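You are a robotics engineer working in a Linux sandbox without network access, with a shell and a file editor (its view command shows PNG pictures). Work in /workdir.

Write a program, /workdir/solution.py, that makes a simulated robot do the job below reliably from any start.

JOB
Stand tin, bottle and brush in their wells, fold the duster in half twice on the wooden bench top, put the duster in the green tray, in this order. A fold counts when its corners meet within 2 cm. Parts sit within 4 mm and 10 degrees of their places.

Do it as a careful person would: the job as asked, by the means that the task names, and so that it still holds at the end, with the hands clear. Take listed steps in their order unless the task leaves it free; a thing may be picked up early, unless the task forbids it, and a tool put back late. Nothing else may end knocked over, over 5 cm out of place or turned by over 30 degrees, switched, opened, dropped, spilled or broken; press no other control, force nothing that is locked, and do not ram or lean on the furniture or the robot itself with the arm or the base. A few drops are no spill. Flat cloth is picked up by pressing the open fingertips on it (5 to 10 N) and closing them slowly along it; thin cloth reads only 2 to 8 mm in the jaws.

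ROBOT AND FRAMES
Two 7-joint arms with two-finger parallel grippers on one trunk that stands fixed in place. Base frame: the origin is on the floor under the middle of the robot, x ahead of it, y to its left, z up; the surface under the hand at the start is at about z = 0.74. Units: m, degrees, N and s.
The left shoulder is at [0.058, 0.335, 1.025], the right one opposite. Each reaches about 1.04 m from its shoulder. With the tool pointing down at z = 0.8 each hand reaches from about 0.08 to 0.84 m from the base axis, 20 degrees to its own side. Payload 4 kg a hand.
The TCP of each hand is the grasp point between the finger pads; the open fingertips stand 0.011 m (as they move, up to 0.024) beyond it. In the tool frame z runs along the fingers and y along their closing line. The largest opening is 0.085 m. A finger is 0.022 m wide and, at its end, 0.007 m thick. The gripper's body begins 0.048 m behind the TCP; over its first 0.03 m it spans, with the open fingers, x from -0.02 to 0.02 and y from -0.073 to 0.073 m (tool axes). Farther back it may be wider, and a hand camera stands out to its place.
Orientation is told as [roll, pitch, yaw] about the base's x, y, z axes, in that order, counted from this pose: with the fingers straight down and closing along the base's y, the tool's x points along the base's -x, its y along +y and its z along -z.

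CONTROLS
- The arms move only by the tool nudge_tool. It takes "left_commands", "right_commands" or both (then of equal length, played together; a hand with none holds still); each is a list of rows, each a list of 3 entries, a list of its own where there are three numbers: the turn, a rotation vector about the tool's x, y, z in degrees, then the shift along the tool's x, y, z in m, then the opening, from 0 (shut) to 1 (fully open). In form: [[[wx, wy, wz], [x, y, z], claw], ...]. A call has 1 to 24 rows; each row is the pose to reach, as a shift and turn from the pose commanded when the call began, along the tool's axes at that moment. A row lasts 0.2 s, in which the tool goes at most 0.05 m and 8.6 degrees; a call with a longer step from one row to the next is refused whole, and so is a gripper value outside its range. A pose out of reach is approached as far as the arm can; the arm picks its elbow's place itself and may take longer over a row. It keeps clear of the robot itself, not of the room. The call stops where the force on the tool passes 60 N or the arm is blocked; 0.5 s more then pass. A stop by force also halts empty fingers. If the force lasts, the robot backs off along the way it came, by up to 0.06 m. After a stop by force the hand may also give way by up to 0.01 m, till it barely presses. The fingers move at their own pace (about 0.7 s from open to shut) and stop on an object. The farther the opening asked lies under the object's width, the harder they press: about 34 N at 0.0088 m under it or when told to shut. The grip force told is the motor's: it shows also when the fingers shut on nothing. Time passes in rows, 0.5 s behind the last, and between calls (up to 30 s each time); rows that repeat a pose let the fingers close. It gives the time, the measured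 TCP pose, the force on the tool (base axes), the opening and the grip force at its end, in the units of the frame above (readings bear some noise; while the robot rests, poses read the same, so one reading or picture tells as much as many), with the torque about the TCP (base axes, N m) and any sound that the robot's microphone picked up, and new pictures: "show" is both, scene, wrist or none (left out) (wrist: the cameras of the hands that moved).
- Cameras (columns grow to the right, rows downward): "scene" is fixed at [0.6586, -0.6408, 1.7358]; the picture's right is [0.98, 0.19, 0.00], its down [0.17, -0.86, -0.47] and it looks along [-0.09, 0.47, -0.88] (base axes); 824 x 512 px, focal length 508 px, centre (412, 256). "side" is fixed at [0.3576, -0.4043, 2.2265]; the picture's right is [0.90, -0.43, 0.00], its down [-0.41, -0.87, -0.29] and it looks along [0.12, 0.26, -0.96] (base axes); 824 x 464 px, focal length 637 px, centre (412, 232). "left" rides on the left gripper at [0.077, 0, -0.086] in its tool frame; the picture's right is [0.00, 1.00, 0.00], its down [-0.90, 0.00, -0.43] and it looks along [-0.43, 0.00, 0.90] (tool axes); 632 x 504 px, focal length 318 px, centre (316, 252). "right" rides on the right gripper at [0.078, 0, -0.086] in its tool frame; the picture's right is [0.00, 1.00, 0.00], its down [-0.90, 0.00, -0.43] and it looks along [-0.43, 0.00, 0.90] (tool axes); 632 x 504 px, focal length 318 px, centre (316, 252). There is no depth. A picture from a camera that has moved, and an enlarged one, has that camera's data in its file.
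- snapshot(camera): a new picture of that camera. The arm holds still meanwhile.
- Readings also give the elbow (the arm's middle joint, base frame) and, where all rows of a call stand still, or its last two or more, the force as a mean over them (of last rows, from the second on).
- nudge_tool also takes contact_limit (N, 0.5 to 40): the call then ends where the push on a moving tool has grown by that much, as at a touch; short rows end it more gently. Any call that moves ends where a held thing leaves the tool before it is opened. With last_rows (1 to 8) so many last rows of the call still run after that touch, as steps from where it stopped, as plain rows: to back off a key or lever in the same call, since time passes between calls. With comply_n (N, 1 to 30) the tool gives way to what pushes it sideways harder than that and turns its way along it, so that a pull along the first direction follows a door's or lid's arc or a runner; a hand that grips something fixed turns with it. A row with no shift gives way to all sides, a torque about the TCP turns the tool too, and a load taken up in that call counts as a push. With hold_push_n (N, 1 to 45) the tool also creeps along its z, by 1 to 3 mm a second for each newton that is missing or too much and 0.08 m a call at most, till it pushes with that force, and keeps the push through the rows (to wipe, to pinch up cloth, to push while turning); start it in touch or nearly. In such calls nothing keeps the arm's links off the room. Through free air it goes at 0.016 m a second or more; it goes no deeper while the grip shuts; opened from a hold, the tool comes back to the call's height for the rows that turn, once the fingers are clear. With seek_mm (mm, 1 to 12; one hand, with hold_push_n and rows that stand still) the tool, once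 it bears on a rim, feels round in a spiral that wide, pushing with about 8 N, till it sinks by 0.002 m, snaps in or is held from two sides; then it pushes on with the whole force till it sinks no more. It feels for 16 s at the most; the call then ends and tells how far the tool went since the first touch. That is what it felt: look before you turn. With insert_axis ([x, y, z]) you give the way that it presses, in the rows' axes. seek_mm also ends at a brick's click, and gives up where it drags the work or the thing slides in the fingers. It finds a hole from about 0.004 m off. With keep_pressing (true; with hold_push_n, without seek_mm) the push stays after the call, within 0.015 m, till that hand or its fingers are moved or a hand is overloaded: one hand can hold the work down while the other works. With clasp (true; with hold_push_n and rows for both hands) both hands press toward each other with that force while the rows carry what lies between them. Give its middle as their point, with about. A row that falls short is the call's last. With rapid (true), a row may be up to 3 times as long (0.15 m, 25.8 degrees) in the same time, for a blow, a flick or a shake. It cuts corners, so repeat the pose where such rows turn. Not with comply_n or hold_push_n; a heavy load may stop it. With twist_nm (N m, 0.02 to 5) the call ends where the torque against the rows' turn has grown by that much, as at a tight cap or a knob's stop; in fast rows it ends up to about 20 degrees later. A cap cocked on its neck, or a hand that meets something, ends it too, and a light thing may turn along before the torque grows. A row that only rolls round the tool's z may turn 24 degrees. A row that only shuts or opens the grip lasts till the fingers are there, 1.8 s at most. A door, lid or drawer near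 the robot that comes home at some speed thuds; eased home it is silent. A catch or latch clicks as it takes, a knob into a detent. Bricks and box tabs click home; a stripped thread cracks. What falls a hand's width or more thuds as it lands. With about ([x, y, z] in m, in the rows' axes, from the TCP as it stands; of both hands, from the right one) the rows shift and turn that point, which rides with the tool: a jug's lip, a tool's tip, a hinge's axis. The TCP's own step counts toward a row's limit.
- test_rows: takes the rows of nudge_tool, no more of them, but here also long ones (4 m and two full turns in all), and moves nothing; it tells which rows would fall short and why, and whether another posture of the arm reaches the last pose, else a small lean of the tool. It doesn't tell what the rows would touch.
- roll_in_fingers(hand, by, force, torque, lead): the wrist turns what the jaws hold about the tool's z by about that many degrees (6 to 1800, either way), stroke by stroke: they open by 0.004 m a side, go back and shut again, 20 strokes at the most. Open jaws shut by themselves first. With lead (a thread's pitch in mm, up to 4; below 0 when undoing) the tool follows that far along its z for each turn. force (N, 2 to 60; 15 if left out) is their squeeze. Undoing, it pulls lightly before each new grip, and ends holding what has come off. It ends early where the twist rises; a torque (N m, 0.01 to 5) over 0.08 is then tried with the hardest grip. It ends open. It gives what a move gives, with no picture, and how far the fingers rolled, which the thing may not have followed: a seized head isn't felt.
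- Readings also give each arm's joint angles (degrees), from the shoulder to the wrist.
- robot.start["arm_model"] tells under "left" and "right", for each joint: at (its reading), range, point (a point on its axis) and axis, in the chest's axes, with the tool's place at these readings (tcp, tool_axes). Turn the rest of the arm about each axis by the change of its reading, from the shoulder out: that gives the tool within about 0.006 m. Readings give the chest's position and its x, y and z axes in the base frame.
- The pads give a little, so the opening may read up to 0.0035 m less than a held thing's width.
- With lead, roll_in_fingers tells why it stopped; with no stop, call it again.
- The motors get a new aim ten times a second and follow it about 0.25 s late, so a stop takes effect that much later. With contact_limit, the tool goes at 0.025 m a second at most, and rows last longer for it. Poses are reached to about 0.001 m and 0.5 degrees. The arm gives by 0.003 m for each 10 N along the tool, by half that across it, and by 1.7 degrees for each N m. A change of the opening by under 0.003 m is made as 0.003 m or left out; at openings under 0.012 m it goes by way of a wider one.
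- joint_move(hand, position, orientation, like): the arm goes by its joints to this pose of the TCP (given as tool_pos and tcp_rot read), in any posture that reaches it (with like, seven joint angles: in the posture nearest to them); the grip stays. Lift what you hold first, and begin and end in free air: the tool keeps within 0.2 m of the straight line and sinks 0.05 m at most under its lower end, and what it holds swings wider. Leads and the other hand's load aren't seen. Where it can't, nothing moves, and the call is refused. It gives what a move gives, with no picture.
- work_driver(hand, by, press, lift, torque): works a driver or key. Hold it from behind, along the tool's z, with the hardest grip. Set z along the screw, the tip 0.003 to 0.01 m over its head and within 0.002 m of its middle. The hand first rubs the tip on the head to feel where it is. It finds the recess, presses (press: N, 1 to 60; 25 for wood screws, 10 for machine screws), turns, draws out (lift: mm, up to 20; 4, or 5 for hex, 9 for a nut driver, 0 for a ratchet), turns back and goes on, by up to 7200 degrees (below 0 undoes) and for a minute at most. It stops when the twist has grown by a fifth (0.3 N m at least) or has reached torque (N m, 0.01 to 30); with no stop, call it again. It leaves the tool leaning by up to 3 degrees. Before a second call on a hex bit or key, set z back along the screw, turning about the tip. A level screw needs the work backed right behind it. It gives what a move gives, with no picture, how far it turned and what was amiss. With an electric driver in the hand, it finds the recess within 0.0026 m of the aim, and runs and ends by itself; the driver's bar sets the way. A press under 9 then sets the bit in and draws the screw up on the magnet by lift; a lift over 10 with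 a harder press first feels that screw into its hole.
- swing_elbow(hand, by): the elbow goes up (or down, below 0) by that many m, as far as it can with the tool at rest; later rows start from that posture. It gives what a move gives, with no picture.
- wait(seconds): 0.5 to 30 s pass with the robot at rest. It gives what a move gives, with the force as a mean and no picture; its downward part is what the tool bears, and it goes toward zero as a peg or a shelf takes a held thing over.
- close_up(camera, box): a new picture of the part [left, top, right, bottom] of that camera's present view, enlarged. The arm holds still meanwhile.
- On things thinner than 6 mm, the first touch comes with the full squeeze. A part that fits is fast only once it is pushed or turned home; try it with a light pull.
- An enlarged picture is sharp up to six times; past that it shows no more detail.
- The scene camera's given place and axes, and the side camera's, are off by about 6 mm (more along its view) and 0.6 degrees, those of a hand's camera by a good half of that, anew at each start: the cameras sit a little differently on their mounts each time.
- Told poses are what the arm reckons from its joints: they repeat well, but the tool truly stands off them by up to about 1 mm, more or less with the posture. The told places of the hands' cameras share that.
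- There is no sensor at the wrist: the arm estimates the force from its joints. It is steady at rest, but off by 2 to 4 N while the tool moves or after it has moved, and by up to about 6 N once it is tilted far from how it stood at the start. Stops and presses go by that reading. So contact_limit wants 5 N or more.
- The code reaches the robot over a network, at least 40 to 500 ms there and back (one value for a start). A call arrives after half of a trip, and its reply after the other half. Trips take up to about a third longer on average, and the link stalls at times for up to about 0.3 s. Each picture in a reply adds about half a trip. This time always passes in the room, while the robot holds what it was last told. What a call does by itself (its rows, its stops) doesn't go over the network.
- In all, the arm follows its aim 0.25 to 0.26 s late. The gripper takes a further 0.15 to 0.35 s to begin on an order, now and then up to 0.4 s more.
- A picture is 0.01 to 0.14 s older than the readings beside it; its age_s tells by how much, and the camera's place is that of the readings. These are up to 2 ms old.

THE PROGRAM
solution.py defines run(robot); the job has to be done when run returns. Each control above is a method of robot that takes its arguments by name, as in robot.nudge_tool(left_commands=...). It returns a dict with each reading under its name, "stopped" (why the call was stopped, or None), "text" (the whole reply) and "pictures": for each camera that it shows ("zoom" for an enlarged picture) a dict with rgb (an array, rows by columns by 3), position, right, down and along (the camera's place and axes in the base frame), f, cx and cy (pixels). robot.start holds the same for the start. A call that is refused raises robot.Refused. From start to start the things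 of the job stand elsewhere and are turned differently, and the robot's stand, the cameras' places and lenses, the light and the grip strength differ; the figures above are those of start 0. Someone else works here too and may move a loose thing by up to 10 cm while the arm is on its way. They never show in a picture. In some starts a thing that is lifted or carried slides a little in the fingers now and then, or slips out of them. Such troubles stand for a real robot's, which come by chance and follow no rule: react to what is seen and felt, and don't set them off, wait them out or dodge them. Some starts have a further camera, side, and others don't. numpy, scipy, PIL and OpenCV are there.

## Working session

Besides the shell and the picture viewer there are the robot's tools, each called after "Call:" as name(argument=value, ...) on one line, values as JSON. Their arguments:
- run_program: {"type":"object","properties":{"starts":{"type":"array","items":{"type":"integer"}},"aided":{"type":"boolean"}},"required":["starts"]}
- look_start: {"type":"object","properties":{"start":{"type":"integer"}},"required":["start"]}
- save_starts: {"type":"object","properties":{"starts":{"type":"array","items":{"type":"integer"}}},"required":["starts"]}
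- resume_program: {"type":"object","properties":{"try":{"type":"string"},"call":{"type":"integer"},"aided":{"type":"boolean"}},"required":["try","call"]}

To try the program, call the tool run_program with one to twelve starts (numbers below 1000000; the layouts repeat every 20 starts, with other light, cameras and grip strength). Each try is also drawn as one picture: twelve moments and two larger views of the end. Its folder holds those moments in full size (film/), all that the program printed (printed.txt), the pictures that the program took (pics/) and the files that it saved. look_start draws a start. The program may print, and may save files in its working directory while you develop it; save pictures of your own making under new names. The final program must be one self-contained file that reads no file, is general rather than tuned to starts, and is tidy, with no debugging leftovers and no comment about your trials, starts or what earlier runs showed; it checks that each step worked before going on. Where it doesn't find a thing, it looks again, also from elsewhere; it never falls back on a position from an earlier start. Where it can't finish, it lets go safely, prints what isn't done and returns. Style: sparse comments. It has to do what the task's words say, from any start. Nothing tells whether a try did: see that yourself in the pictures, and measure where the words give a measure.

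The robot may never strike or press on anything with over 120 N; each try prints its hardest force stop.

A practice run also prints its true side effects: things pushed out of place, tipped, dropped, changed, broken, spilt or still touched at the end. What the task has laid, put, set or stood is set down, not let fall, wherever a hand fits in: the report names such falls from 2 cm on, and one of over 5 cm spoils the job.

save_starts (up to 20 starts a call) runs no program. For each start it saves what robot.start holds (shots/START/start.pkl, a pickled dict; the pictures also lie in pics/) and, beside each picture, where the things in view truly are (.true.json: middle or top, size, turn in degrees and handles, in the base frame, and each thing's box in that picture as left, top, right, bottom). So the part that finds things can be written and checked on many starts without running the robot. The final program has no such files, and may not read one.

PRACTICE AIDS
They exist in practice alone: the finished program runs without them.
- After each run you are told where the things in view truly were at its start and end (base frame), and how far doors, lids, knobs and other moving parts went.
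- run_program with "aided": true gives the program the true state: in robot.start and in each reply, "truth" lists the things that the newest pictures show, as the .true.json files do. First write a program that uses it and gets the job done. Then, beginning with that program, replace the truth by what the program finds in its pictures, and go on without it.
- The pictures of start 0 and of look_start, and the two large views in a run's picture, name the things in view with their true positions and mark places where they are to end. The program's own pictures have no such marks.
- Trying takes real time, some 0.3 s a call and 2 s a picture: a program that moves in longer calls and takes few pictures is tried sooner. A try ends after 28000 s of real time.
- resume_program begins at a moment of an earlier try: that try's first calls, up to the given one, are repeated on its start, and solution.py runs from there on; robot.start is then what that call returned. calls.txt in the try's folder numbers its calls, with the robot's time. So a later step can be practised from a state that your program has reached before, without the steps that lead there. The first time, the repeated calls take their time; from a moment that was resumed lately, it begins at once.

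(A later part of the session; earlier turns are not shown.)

View /workdir/v/m.png

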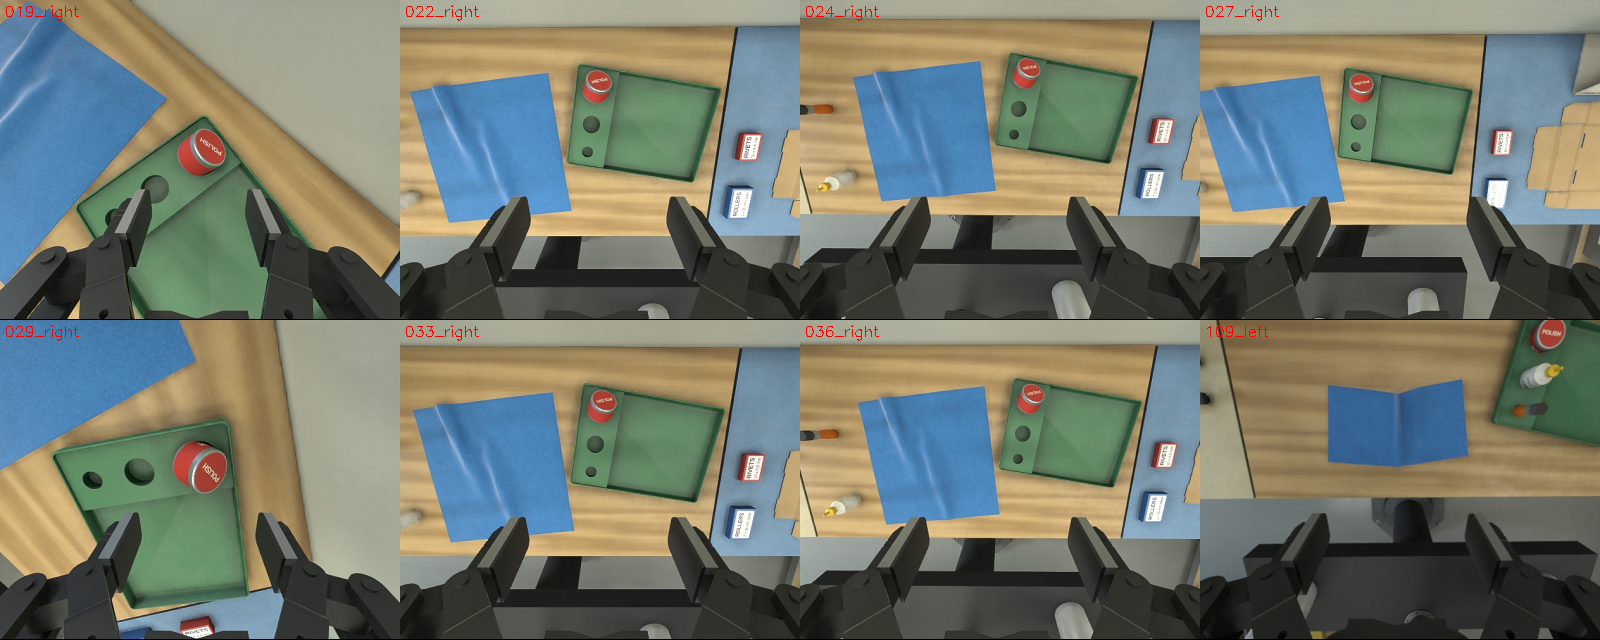

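```bash
cd /workdir && ls && ls dev && wc -l dev/m.py dev/v.py dev/f.py dev/j.py dev/c.py dev/z.py dev/d.py && cat mkd.sh lg.sh
```

```text
__pycache__
bundle.pkl
dev
ds.py
dump.py
lay.py
ld.py
lg.sh
mk.sh
mkd.sh
mkres.py
mont.py
mounts.pkl
pad0.pkl
pics
pl.sh
rep.sh
rl.sh
rr.sh
runs
shots
show.sh
solution.py
start0
t1.py
t10.py
t11.py
t12.py
t13.py
t14.py
t15.py
t16.py
t17.py
t18.py
t19.py
t2.py
t20.py
t21.py
t22.py
t23.py
t24.py
t3.py
t4.py
t5.py
t6.py
t7.py
t8.py
t9.py
tools.py
v
base.py
c.py
c_corner.py
c_direct0.py
c_direct1.py
c_direct2.py
c_old.py
c_tent0.py
c_tent1.py
c_tent2.py
c_tent3.py
c_tent4.py
d.py
e1.py
e10.py
e11.py
e12.py
e13.py
e14.py
e15.py
e2.py
e3.py
e4.py
e5.py
e6.py
e7.py
e8.py
e9.py
f.py
j.py
j_old.py
m.py
r1.py
r2.py
r3.py
r4.py
r5.py
res.py
v.py
x.py
x1.py
z.py
  150 dev/m.py
  121 dev/v.py
  267 dev/f.py
  436 dev/j.py
  284 dev/c.py
   35 dev/z.py
   72 dev/d.py
 1365 total
#!/bin/bash
cd /workdir; ./mk.sh dev/m.py dev/v.py dev/f.py dev/j.py dev/c.py dev/z.py "$@"
#!/bin/bash
# logs of the newest run
cd /workdir; date; n=$(ls runs | tail -1 | cut -d_ -f1)
for d in $(ls -d runs/${n}_start* | sort -t t -k3 -n); do echo == $d; grep -v -e '^  ' -e '^$' -e Traceback "${@}" $d/log.txt | cut -c1-420; done
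```

```bash
cd /workdir && cat dev/c.py
```

```text
# Ways down to a line: distance ahead of it, height over it, share of the final tilt.
FIRST_FOLD = (0.21, 0.163, 0), (0.17, 0.118, 0.3), (0.042, 0.01, 1), (0.028, 0, 1), (0, 0, 1)
SECOND_FOLD = (0.26, 0.152, 1), (0.165, 0.112, 1), (0.042, 0.01, 1), (0.028, 0, 1), (0, 0, 1)
SCOOP = (-0.04, 0.08, 1), (-0.035, 0.03, 1), (-0.028, 0, 1), (0, 0, 1)
INTO_TRAY = (0.26, 0.27, 0), (0.26, 0.15, 0.5), (0.18, 0.11, 1), (0.1, 0.032, 1), (0.015, 0.032, 1), (0, 0, 1)


class Span:
    """The hands on one line of the duster.

    p is the middle between their fingertips and turn the line's bearing from the right hand to the left one. Each
    hand leans toward the other by its splay, and ahead by its tilt; a tilted hand keeps its lower finger on the line.
    """

    def __init__(self, p, turn, half, yaws, splay=(0, 0), tilt=(0, 0), gap=0.0):
        self.p, self.turn, self.half, self.yaws = np.array(p, float), turn, half, yaws
        self.splay, self.tilt, self.gap = splay, np.array(tilt) * np.ones(2), gap

    def but(self, **changes):
        return Span(**{**vars(self), **changes})

    def moved(self, shift):
        return self.but(p=self.p + shift)

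    def raised(self, height):
        return self.but(p=at(self.p, BENCH + height))

    @property
    def ahead(self):
        return heading(self.turn + 90)

    def __getitem__(self, hand):
        index, outward = HANDS.index(hand), heading(self.turn) * SIGN[hand]
        pose = Pose(self.p + outward * self.half, self.turn + self.yaws[index],
                    self.ahead * self.tilt[index] - outward * self.splay[index], self.gap)
        closing = pose.axes[:, 1] * np.sign(pose.axes[:, 1] @ self.ahead)
        return pose.backed(reach(self.gap)).moved(closing * self.gap / 2 * min(self.tilt[index] / 20, 1))

    def drag(self, track):
        """The way down to this line that draws the hanging duster flat ahead of it."""
        return [self.but(tilt=self.tilt * share).moved(self.ahead * far + Z * high) for far, high, share in track]

    def area(self, half, start, end):
        grid = np.stack(np.meshgrid(np.linspace(-half, half, 7), np.linspace(start, end, 7), 0), -1).reshape(-1, 3)
        return self.p + grid @ spin(Z * self.turn).T


class ClothPlans(Stowing):
    """Choosing where the duster is laid and how it gets into the tray."""

    def is_bare(self, points):
        return self.on_top(points, 0.005).all() and not self.on_tray(points, 0.025).any()

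    def room_along(self, hands, way):
        """The least clearance of the hands on a way and as they let go at its end."""
        end = way[-1].but(gap=0.036)
        return min(self.room(h, [span[h] for span in way] + [end[h], end[h].backed(0.045)]) for h in hands)

    def strip_way(self, span):
        x = np.clip(0.55, self.low[0] + 0.22, self.high[0] - 0.17)
        ends = (span.but(p=[x, y, BENCH + 0.006], turn=90, tilt=12) for y in np.arange(-0.2, 0.3, 0.01))
        return max(ends, key=lambda end: self.is_bare(end.area(0.165, 0, 0.2)) - abs(end.p[1] - 0.04)).drag(FIRST_FOLD)

    def best_way(self, hands, options, least=-np.inf):
        """Of these pairs of cost and way, that with least cost and lack of room: its merit, below zero, and the way."""
        best = (-np.inf, None)
        for cost, way in sorted(options, key=lambda option: option[0]):
            if max(best[0], least) > -cost:
                break
            merit = 3 * min(self.room_along(hands, way) - 0.01, 0) - cost
            best = (merit, way) if merit > best[0] else best
        return best

    def packet_way(self, span):
        """How to lay the twice folded duster so that it lies well for its way into the tray."""
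        entries, options = self.entries(), []
        for x, y, turn in product(np.arange(0.34, 0.7, 0.03), np.arange(-0.2, 0.3, 0.04), range(-20, 21, 10)):
            end = span.but(p=[x, y, BENCH + 0.011], turn=turn)
            if self.is_bare(end.area(0.09, -0.06, 0.23)):
                rest = min(cost + 0.03 * np.linalg.norm(last.p - end.p) + 1e-4 * abs(last.turn - turn)
                           for cost, last in entries)
                options.append((rest, end))
        best, best_way = -0.5, None
        for rest, end in sorted(options, key=lambda option: option[0]):
            ways = [(5e-4 * (50 - sum(tilt)) + 5e-5 * abs(end.turn), end.but(tilt=tilt).drag(SECOND_FOLD))
                    for tilt in ((15, 35), (15, 25), (5, 20))]
            merit, way = self.best_way(HANDS, ways, best + rest + 0.002)
            if merit > best + rest + 0.002:
                scooping, scoop = self.scoop_way(end.p, end.turn)
                merit += scooping + self.tray_way(scoop[-1], entries, best - merit - scooping)[0]
                best, best_way = (merit, way) if merit > best else (best, best_way)
        if best_way is None:
            raise Trouble('the top has no room for the second fold')
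        return best_way

    def scoop_way(self, spot, turn):
        """The way on which the right hand's lower finger slides under a fold."""
        span = Span(spot, turn, 0, (0, -180), gap=0.04).raised(0.006)
        return self.best_way(['right'], [(1e-3 * (40 - tilt), span.but(tilt=tilt).drag(SCOOP)) for tilt in (40, 34, 28)])

    def entries(self):
        """For each bare wall of the tray, the cost and the line of leaving the duster after it has crossed that wall."""
        entries = []
        for side in (0, 90, -90):
            turn, options = wrap(self.tray.yaw + side + 90), []
            for tilt, far in product((32, 24, 16, 8, 0), (0.067, 0.058)):
                end = Span(self.tray.middle - heading(turn + 90) * far + Z * 0.009, turn, 0, (0, -180), tilt=tilt)
                options.append((4e-4 * (32 - tilt) + 0.067 - far, end.drag(INTO_TRAY[-3:])))
            merit, way = self.best_way(['right'], options)
            entries.append((-merit, way[-1]))
        return entries

    def drawn_way(self, span, end, lead, run):
        """The cost and the curve on which the duster trails behind the hand, over the tray's wall and in."""
        guides = [span.p, span.p - span.ahead * lead, end.p + end.ahead * run, end.p + end.ahead * 0.015]
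        way, tail, cost = [span.moved(span.ahead * 0.003).raised(0.045)], span.p + span.ahead * 0.1, 0
        for t in np.linspace(0, 1, 17)[1:]:
            point = np.array([(1 - t) ** 3, 3 * t * (1 - t) ** 2, 3 * t * t * (1 - t), t ** 3]) @ guides
            tail = point + unit(at(tail - point, 0)) * 0.1
            lag = wrap(bearing(tail - point) - 90 - end.turn)
            tilt = span.tilt + (end.tilt - span.tilt) * min(2 * t, 1)
            way.append(span.but(p=point, turn=end.turn + lag * (1 - t ** 4), tilt=tilt).raised(0.045))
            cost += 0.03 * np.linalg.norm(way[-1].p - way[-2].p) + 1e-4 * abs(way[-1].turn - way[-2].turn)
        swept = np.concatenate([s.area(0.08, 0, 0.16) for s in way])
        cost += 3 * max(0.012 - self.clearance(swept, 0), 0) + 0.03 * (1 - self.on_top(swept).mean())
        return cost + 1e-3 * max(abs(lag) - 8, 0), way + [end]

    def hung_way(self, span, end):
        """The cost and the way on which the duster is lifted over the things in their wells."""
        over = span.but(tilt=15)
        return 0.08, [over.moved(span.ahead * 0.08).raised(0.16), over.raised(0.275)] + end.drag(INTO_TRAY)

    def tray_way(self, span, entries, least=-np.inf):
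        span, options = span.but(gap=0), []
        for cost, end in entries:
            if -cost > least:
                ways = [self.drawn_way(span, end, *curve) for curve in product((0.02, 0.12, 0.24), (0.15, 0.3, 0.45))]
                options += [(cost + more, way) for more, way in ways + [self.hung_way(span, end)]]
        return self.best_way(['right'], options, least)


class Folding(ClothPlans):
    """Folding the duster twice and putting it in the tray."""
    misses = 0

    def survey_cloth(self, near):
        def outlined(view):
            self.spot_tray(view)
            self.cloth = find_cloth(view, lambda p: self.on_top(p, -0.005), BENCH + 0.002)
            return self.cloth and self.cloth.whole

        def found(view):
            return outlined(view) or self.cloth and (view := self.overlook(self.cloth.centre, 0.4)) and outlined(view)

        if not self.search(near, found):
            raise Trouble('the duster is nowhere to be seen')
        return self.cloth

    def follow(self, hands, *spans, step=0.02):
        if len(hands) == 2:
            return self.move_both(*spans, step=step)
        return self.move(hands[0], *(span[hands[0]] for span in spans), step=step)

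    def come_over(self, span):
        return all(self.go(hand, span.raised(0.12)[hand], alone=False) for hand in sorted(HANDS, key=self.is_parked))

    def come_down(self, span, cloth, sure):
        """Bring both hands just over the duster; tells whether it still lies as it was seen."""
        self.move_both(span.raised(0.05))
        if not (sure or all(cloth.still_lies(self.look(hand), self.on_top) for hand in HANDS)):
            return False
        return not self.move_both(span)

    def pinch(self, span, push):
        """Press the open fingertips on the cloth, close them along it and lift it a little."""
        self.play({h: [span[h].backed(-0.0017 * i) for i in (1, 2, 3)] for h in HANDS}, hold_push_n=push)
        self.play({h: [self.pose(h).but(gap=gap) for gap in np.linspace(span.gap, 0, 7)[1:]] for h in HANDS},
                  hold_push_n=push)
        self.play({h: [self.pose(h).backed(0.00017 * push * i) for i in (1, 2, 3)] for h in HANDS})
        self.move_both(span.but(gap=0).raised(0.022), step=0.012)

    def unpinch(self, span):
        """Let go of a pinched ridge and spread it flat with the fingertips."""
        ajar = span.but(gap=0.036).raised(0.012)
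        self.move_both(span.but(gap=0).raised(0.014), ajar, step=0.012)
        self.play({h: [ajar[h].backed(-0.0017 * i) for i in (1, 2, 3)] for h in HANDS}, hold_push_n=6)
        self.play({h: [self.pose(h).but(gap=gap) for gap in np.linspace(0.046, 0.084, 4)] for h in HANDS}, hold_push_n=6)
        self.move_both(span.but(gap=0.084).raised(0.03))

    def lay(self, hands, way):
        """Take the duster along a way and let go at its end; a hand that loses it leaves the rest to the other."""
        stopped = self.follow(hands, way[0], step=0.025) or self.follow(hands, *way[1:])
        if stopped and 'left the tool' in stopped:
            here = self.pose(hands[0]).p
            nearest = np.argmin([np.linalg.norm(span[hands[0]].p - here) for span in way[:-1]])
            stopped = self.follow(hands, *way[nearest + 1:])
        short = self.pose(hands[0]).p - way[-1][hands[0]].p
        if short[2] > 0.04:
            raise Trouble('the duster could not be laid down')
        self.release(hands, way[-1].moved(short) if stopped else way[-1])

    def release(self, hands, span):
        span = span.but(gap=0.036)
        self.follow(hands, span.but(gap=0.013), span.but(gap=0.026), span)
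        away = {h: span[h].backed(0.045) for h in hands}
        self.play({h: self.trace(self.pose(h), [pose], 0.015) + self.trace(pose, [pose.moved(Z * 0.05)])
                   for h, pose in away.items()})

    def fold_once(self, cloth, sure):
        """Pinch the middles of two opposite edges, lift the duster by that line and lay it down doubled."""
        left, right = np.mean(cloth.side(3), 0), np.mean(cloth.side(1), 0)
        half = np.linalg.norm(left - right) / 2 - 0.02
        span = Span((left + right) / 2, bearing(left - right), half, (-4, -184), gap=0.04).raised(0.0075)
        if not (self.come_over(span) and self.come_down(span, cloth, sure)):
            return cloth.centre
        self.pinch(span, 7.5)
        if min(map(self.width, HANDS)) < ONE_RIDGE:
            self.unpinch(span)
            return cloth.centre
        span = span.but(half=SIDE / 2 - 0.02, gap=0, yaws=(0, -180))
        self.move_both(span.raised(0.172), step=0.025)
        way = self.strip_way(span)
        self.lay(HANDS, way)
        return way[-1].p + way[-1].ahead * SIDE / 4

    def fold_again(self, cloth, sure):
        """Pinch both layers at the middles of the long edges, lift the duster and lay it down doubled again."""
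        along = unit(cloth.corners[3] - cloth.corners[2])
        middle, across = cloth.corners.mean(0) - along * 0.0023, np.cross(along, Z)
        loose, spine = cloth.edge(middle, -across) + across * 0.021, cloth.edge(middle, across) - across * 0.023
        half = np.linalg.norm(spine - loose) / 2
        span = Span((loose + spine) / 2, bearing(across), half, (180, -180), (10, 20), gap=0.04).raised(0.014)
        held = span.but(half=half + 0.001, gap=0)
        way = self.packet_way(held)
        if not self.come_over(span):
            return cloth.centre
        self.spread_elbow('right')
        if not self.come_down(span, cloth, sure):
            return cloth.centre
        self.pinch(span, 18)
        if self.width('right') < (TWO_RIDGES if self.misses < 2 else FOUR_LAYERS) or self.width('left') < ONE_RIDGE:
            self.misses += 1
            self.unpinch(span)
            return cloth.centre
        self.move_both(held.raised(0.172), step=0.025)
        self.lay(HANDS, way)
        return way[-1].p + way[-1].ahead * SIDE / 4

    def put_away(self, cloth, sure):
        """Slide one finger under the second fold, grip it and take the duster into the tray."""
        hand, along = 'right', unit(cloth.corners[2] - cloth.corners[1])
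        inward = np.cross(Z, along)
        scooping, scoop = self.scoop_way(cloth.edge(cloth.centre, -inward) + inward * 0.009, bearing(along))
        merit, way = self.tray_way(scoop[-1], self.entries())
        if scooping + merit < -0.2:
            raise Trouble('no hand has room to take the duster into the tray')
        if not (self.go(hand, scoop[0][hand]) and (sure or cloth.still_lies(self.look(hand), self.on_top))):
            return cloth.centre
        self.follow([hand], *scoop[1:3], step=0.03)
        self.follow([hand], scoop[3], step=0.006)
        self.play({hand: [scoop[3].but(gap=gap)[hand] for gap in np.linspace(0.033, -0.007, 7).clip(0)]})
        if self.width(hand) < FOUR_LAYERS:
            self.release([hand], scoop[3])
            return cloth.centre
        self.lay([hand], way)
        return self.tray.middle

    def in_tray(self, cloth):
        local = self.tray.local(cloth.outline) - self.tray.local(self.tray.middle)
        return abs(local[:, :2]).max() < 0.107

    def duster(self):
        spot, before = self.cloth.centre if self.cloth else None, None
        for _ in range(10):
            cloth = self.survey_cloth(spot)
            if cloth.folds is None:
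                raise Trouble('the duster does not lie neatly')
            if cloth.folds == 2 and self.in_tray(cloth):
                return
            sure = before is not None and abs(cloth.corners - before.corners).max() < 0.006
            spot, before = (self.fold_once, self.fold_again, self.put_away)[cloth.folds](cloth, sure), cloth
        raise Trouble('the duster could not be gripped')
```

```bash
cd /workdir && cat dev/m.py dev/z.py dev/d.py
```

```text
from functools import cached_property
from itertools import product

import cv2
import numpy as np
from scipy.ndimage import binary_fill_holes, binary_opening, label
from scipy.optimize import least_squares, minimize
from scipy.spatial.transform import Rotation

X, Y, Z = np.eye(3)
DOWN = np.diag([-1.0, 1.0, -1.0])
HANDS = ('left', 'right')
SIGN = {'left': 1, 'right': -1}
JAWS = 0.085
BENCH = 0.74
SIDE = 0.315
ONE_RIDGE, TWO_RIDGES, FOUR_LAYERS = 0.0012, 0.0034, 0.0028
SAFE = 0.89
HOVER = 0.1
TOP_SIZE = np.array([0.472, 0.848])


def unit(v):
    v = np.asarray(v, float)
    return v / np.linalg.norm(v)


def heading(degrees):
    return np.array([np.cos(np.radians(degrees)), np.sin(np.radians(degrees)), 0.0])


def bearing(v):
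    return float(np.degrees(np.arctan2(v[1], v[0])))


def wrap(degrees, period=360):
    return (degrees + period / 2) % period - period / 2


def at(p, z):
    return np.array([p[0], p[1], z], float)


def spin(rotvec):
    return Rotation.from_rotvec(rotvec, degrees=True).as_matrix()


def azimuth(hand, p):
    return bearing(np.asarray(p) - [0.06, 0.33 * SIGN[hand], 0])


class Pose:
    """A hand's place, its yaw, the lean of its fingers (degrees, toward a level direction) and its opening."""
    FIELDS = ('p', 'yaw', 'lean', 'gap')

    def __init__(self, p, yaw, lean=(0, 0, 0), gap=JAWS):
        self.p, self.yaw, self.lean, self.gap = np.array(p, float), yaw, np.array(lean, float), gap

    def but(self, **changes):
        return Pose(**{**{k: getattr(self, k) for k in self.FIELDS}, **changes})

    def moved(self, shift):
        return self.but(p=self.p + shift)

    def backed(self, distance):
        return self.moved(-distance * self.axes[:, 2])

    def toward(self, other, t):
        return Pose(*(getattr(self, k) * (1 - t) + getattr(other, k) * t for k in self.FIELDS))

    @cached_property
    def axes(self):
        return spin(np.cross(self.lean, Z)) @ spin(Z * self.yaw) @ DOWN


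class Arms:
    def __init__(self, robot):
        self.robot = robot
        self.state = dict(robot.start)
        self.gap = {h: JAWS if self.state[h + '_gripper_force'] < 5 else 0.0 for h in HANDS}

    def call(self, name, **arguments):
        reply = getattr(self.robot, name)(**arguments)
        self.state.update(reply)
        return reply

    def width(self, hand):
        return self.state[hand + '_width']

    def pose(self, hand):
        p = np.array(self.state[hand + '_tool_pos'])
        axes = Rotation.from_euler('xyz', self.state[hand + '_tcp_rot'], degrees=True).as_matrix() @ DOWN
        level = at(axes[:, 2], 0)
        size = np.linalg.norm(level)
        lean = level / max(size, 1e-9) * np.degrees(np.arctan2(size, -axes[2, 2]))
        yaw = bearing(-(spin(np.cross(lean, Z)).T @ axes)[:, 0])
        rough = azimuth(hand, p) + SIGN[hand] * (180 - self.state[hand + '_joint angles'][6])
        return Pose(p, rough + wrap(yaw - rough), lean, self.gap[hand])

    def is_at(self, hand, pose):
        now = self.pose(hand)
        return np.linalg.norm(now.p - pose.p) < 0.01 and np.linalg.norm(now.axes - pose.axes) < 0.1

    def trace(self, start, poses, step=0.045, turn=8.0):
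        rows = []
        for end in poses:
            angle = abs(end.yaw - start.yaw) + np.linalg.norm(end.lean - start.lean)
            count = max(1, int(np.ceil(max(np.linalg.norm(end.p - start.p) / step, angle / turn))))
            rows += [start.toward(end, (i + 1) / count) for i in range(count)]
            start = end
        return rows

    def commands(self, hand, rows):
        now = self.pose(hand)
        back = now.axes.T
        return [[Rotation.from_matrix(back @ row.axes).as_rotvec(degrees=True).tolist(),
                 (back @ (row.p - now.p)).tolist(), float(np.clip(row.gap / JAWS, 0, 1))] for row in rows]

    def play(self, tracks, **options):
        """Run rows for one hand or both, in as many calls as it takes; gives why they were stopped, if they were."""
        count = max(map(len, tracks.values()))
        tracks = {h: rows + rows[-1:] * (count - len(rows)) for h, rows in tracks.items()}
        for first in range(0, count, 22):
            lead = max(len(self.trace(self.pose(h), [rows[first]], 0.048, 8.3)) for h, rows in tracks.items())
            if lead > 3:
                return 'the arm fell short'
            part = {h: [self.pose(h).toward(rows[first], i / lead) for i in range(1, lead)] + rows[first:first + 22]
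                    for h, rows in tracks.items()}
            commands = {h + '_commands': self.commands(h, rows) for h, rows in part.items()}
            self.gap.update({h: rows[-1].gap for h, rows in part.items()})
            stopped = self.call('nudge_tool', **commands, **options)['stopped']
            if stopped:
                return stopped
        return None

    def move(self, hand, *poses, step=0.045, turn=8.0, **options):
        return self.play({hand: self.trace(self.pose(hand), poses, step, turn)}, **options)

    def move_both(self, *pairs, step=0.045):
        tracks = {h: [] for h in HANDS}
        last = {h: self.pose(h) for h in HANDS}
        for pair in pairs:
            count = max(len(self.trace(last[h], [pair[h]], step)) for h in HANDS)
            for h in HANDS:
                tracks[h] += [last[h].toward(pair[h], (i + 1) / count) for i in range(count)]
            last = pair
        return self.play(tracks)

    def snap(self, camera):
        return self.call('snapshot', camera=camera)['pictures'][camera]


class Job(Folding):
    def __init__(self, robot):
        super().__init__(robot)
        self.left_to_do = [f'stand the {item.name} in its well' for item in self.items]
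        self.left_to_do += ['fold the duster twice', 'put the duster in the tray']

    def work(self):
        self.begin()
        for item in self.items:
            self.stand(item)
            self.left_to_do.pop(0)
        self.duster()
        self.left_to_do.clear()

    def put_down(self):
        """Lower whatever the hands still hold till it rests, let go and rise."""
        holding = [h for h in HANDS if self.state[h + '_gripper_force'] > 5 and self.width(h) > ONE_RIDGE]
        if holding:
            down = {h: self.pose(h).but(p=at(self.pose(h).p, BENCH + 0.03)) for h in holding}
            self.play({h: self.trace(self.pose(h), [down[h]], 0.01) for h in holding}, contact_limit=6)
            self.play({h: [self.pose(h).but(gap=self.width(h) + 0.02)] for h in holding})
        low = [h for h in HANDS if self.pose(h).p[2] < SAFE]
        if low:
            self.play({h: self.trace(self.pose(h), [self.pose(h).backed(0.12)], 0.02) for h in low})


def run(robot):
    job = Job(robot)
    try:
        job.work()
    except (Trouble, robot.Refused) as trouble:
        print(f'Stopped: {trouble}. Not done:', ', '.join(job.left_to_do))
        job.put_down()

import traceback,time,os,re,pickle
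_log=open('log.txt','w')
np.set_printoptions(precision=1,suppress=True,linewidth=200)
def print(*a):
    _log.write(' '.join(str(x) for x in a)+'\n'); _log.flush()
NAME={'tin':'polish tin','bottle':'oil bottle','brush':'track brush'}
def startno(): return int(re.search(r'start(\d+)', os.getcwd()).group(1))
def thing(a,name): return next((t for t in a.state.get('truth',[]) if t['name']==name),None)
def T(a): return f"{a.state['time']:.0f}s"
def after(cls,name,fn):
    old=getattr(cls,name)
    def new(a,*p,**k):
        r=old(a,*p,**k)
        try: fn(a,r,*p)
        except Exception: print('hook',name,traceback.format_exc()[-200:])
        return r
    setattr(cls,name,new)
def note(a,tag,item,hand):
    t=thing(a,NAME[item.name]); p=a.pose(hand); g=thing(a,'green tray')
    s=f"{T(a)} {item.name} {tag} w{a.width(hand)*1000:.1f}"
    if t:
        c=np.array(t['centre']); s+=f" inhand{(c-p.p)@p.axes*1000} tilt{t['tilt']} z{(t['foot_top_z'][0]-BENCH)*1000:.0f}"
        if g: s+=f" well{(c-Tray(*g['centre'][:2],g['yaw']).well(item))[:2]*1000}"
    print(s)
after(Stowing,'take',lambda a,r,g,yaw: print(T(a),g.item.name,'take',r,g.hand,g.lean[:2],round(yaw),'' if g.item.upright else 'LYING'))
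after(Stowing,'lower',lambda a,r,g,*p: r>0.003 and note(a,'touch %.0f'%(r*1000),g.item,g.hand))
after(Stowing,'finish_move',lambda a,r,g: note(a,'let go '+('seated' if g.item in a.seated else 'NOT SEATED'),g.item,g.hand))
after(Workplace,'unwind',lambda a,r,h: print(T(a),'unwind',h))
def dus(a,tag=''):
    t=thing(a,'duster') or (tag=='seen' and getattr(a,'ld',None)); s=f"{T(a)} {tag} w{a.width('left')*1000:.1f}/{a.width('right')*1000:.1f}"
    if tag=='seen': s=f"{T(a)} seen {a.cloth.size*1000} {a.cloth.fill:.2f} yaw{a.cloth.yaw:.0f} folds {a.cloth.folds}"+(f" intray {a.tray.local(a.cloth.centre)[:2]*1000+[40,0]} {abs((a.tray.local(a.cloth.outline)+[.04,0,0])[:,:2]).max()*1000:.0f}" if a.on_tray(a.cloth.centre) else '')
    if t:
        C=np.array(t['own_corners']); D=lambda i,j: round(1000*np.linalg.norm(C[i]-C[j])); V=lambda i,j:'(%d %d %d)'%tuple(np.round((C[i]-C[j])*1000))
        s+=f" top{(t['top_z']-.74)*1000:.0f}"
        if D(0,1)<100: s+=f" MAX {max(D(i,j) for i in range(4) for j in range(4))} 0-3{V(0,3)} 1-2{V(1,2)} 3-2{V(3,2)}"
        elif D(0,3)<100: s+=f" 0-3{V(0,3)} 1-2{V(1,2)} len {D(0,1)} {D(3,2)}"
    print(s)
after(Folding,'survey_cloth',lambda a,r,*p: dus(a,'seen'))
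after(Folding,'pinch',lambda a,r,*p: dus(a,'pinch'))
after(Folding,'unpinch',lambda a,r,*p: dus(a,'UNPINCH'))
after(Folding,'come_down',lambda a,r,*p: r or print(T(a),'MOVED'))
J=lambda a:' '.join('%d'%round(v) for v in a.state['right_joint angles'])
after(Workplace,'spread_elbow',lambda a,r,h: print(T(a),'spread',J(a)))
_release=Folding.release
def release(a,hands,span):
    dus(a,'laid (%.0f %.0f %.0f)'%(span.p[0]*1000,span.p[1]*1000,span.turn)+(' J '+J(a) if span.tilt[1]==35 else '')); _release(a,hands,span)
Folding.release=release
def look(a,hand):
    pic=a.snap(hand); a.ld=thing(a,'duster'); return View(pic,a.mount[hand],a.gains[hand])
Workplace.look=look
def fin(a,r):
    hand=min(HANDS,key=a.is_parked); v=a.look(hand); ok=a.spot_tray(v); out=[]
    for it in a.items:
        w=a.tray.well(it); sc,foot,_=it.confirm(v,w,Tray.DECK-Tray.FLOOR); out.append('%.2f/%.1f'%(sc,1000*np.linalg.norm(foot-w)))
    print(T(a),'final',ok,*out)
after(Folding,'duster',fin)
_play=Arms.play
def play(a,tracks,**o):
    if a.state['time']>480: raise SystemError('too long')
    r=_play(a,tracks,**o)
    for h,rows in tracks.items():
        e=np.linalg.norm(a.pose(h).p-rows[-1].p); ang=np.degrees(Rotation.from_matrix(a.pose(h).axes.T@rows[-1].axes).magnitude())
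        txt=' '.join(l for l in a.state['text'].split('\n') if not l.startswith(('left_','right_','time','chest')) and 'allow a turn' not in l)
        if not o and (r or e>0.012 or ang>2.5 or 'out of reach' in txt):
            print('OFF',T(a),h,round(e*1000),round(ang),np.round(rows[-1].p*1000),round(rows[-1].yaw),np.round(rows[-1].lean[:2]),np.round(a.state[h+'_joint angles']).astype(int),str(r)[:60],txt[:130])
    return r
Arms.play=play
_run=run
def run(robot):
    try: _run(robot); print('end')
    except Exception: print(traceback.format_exc())
```

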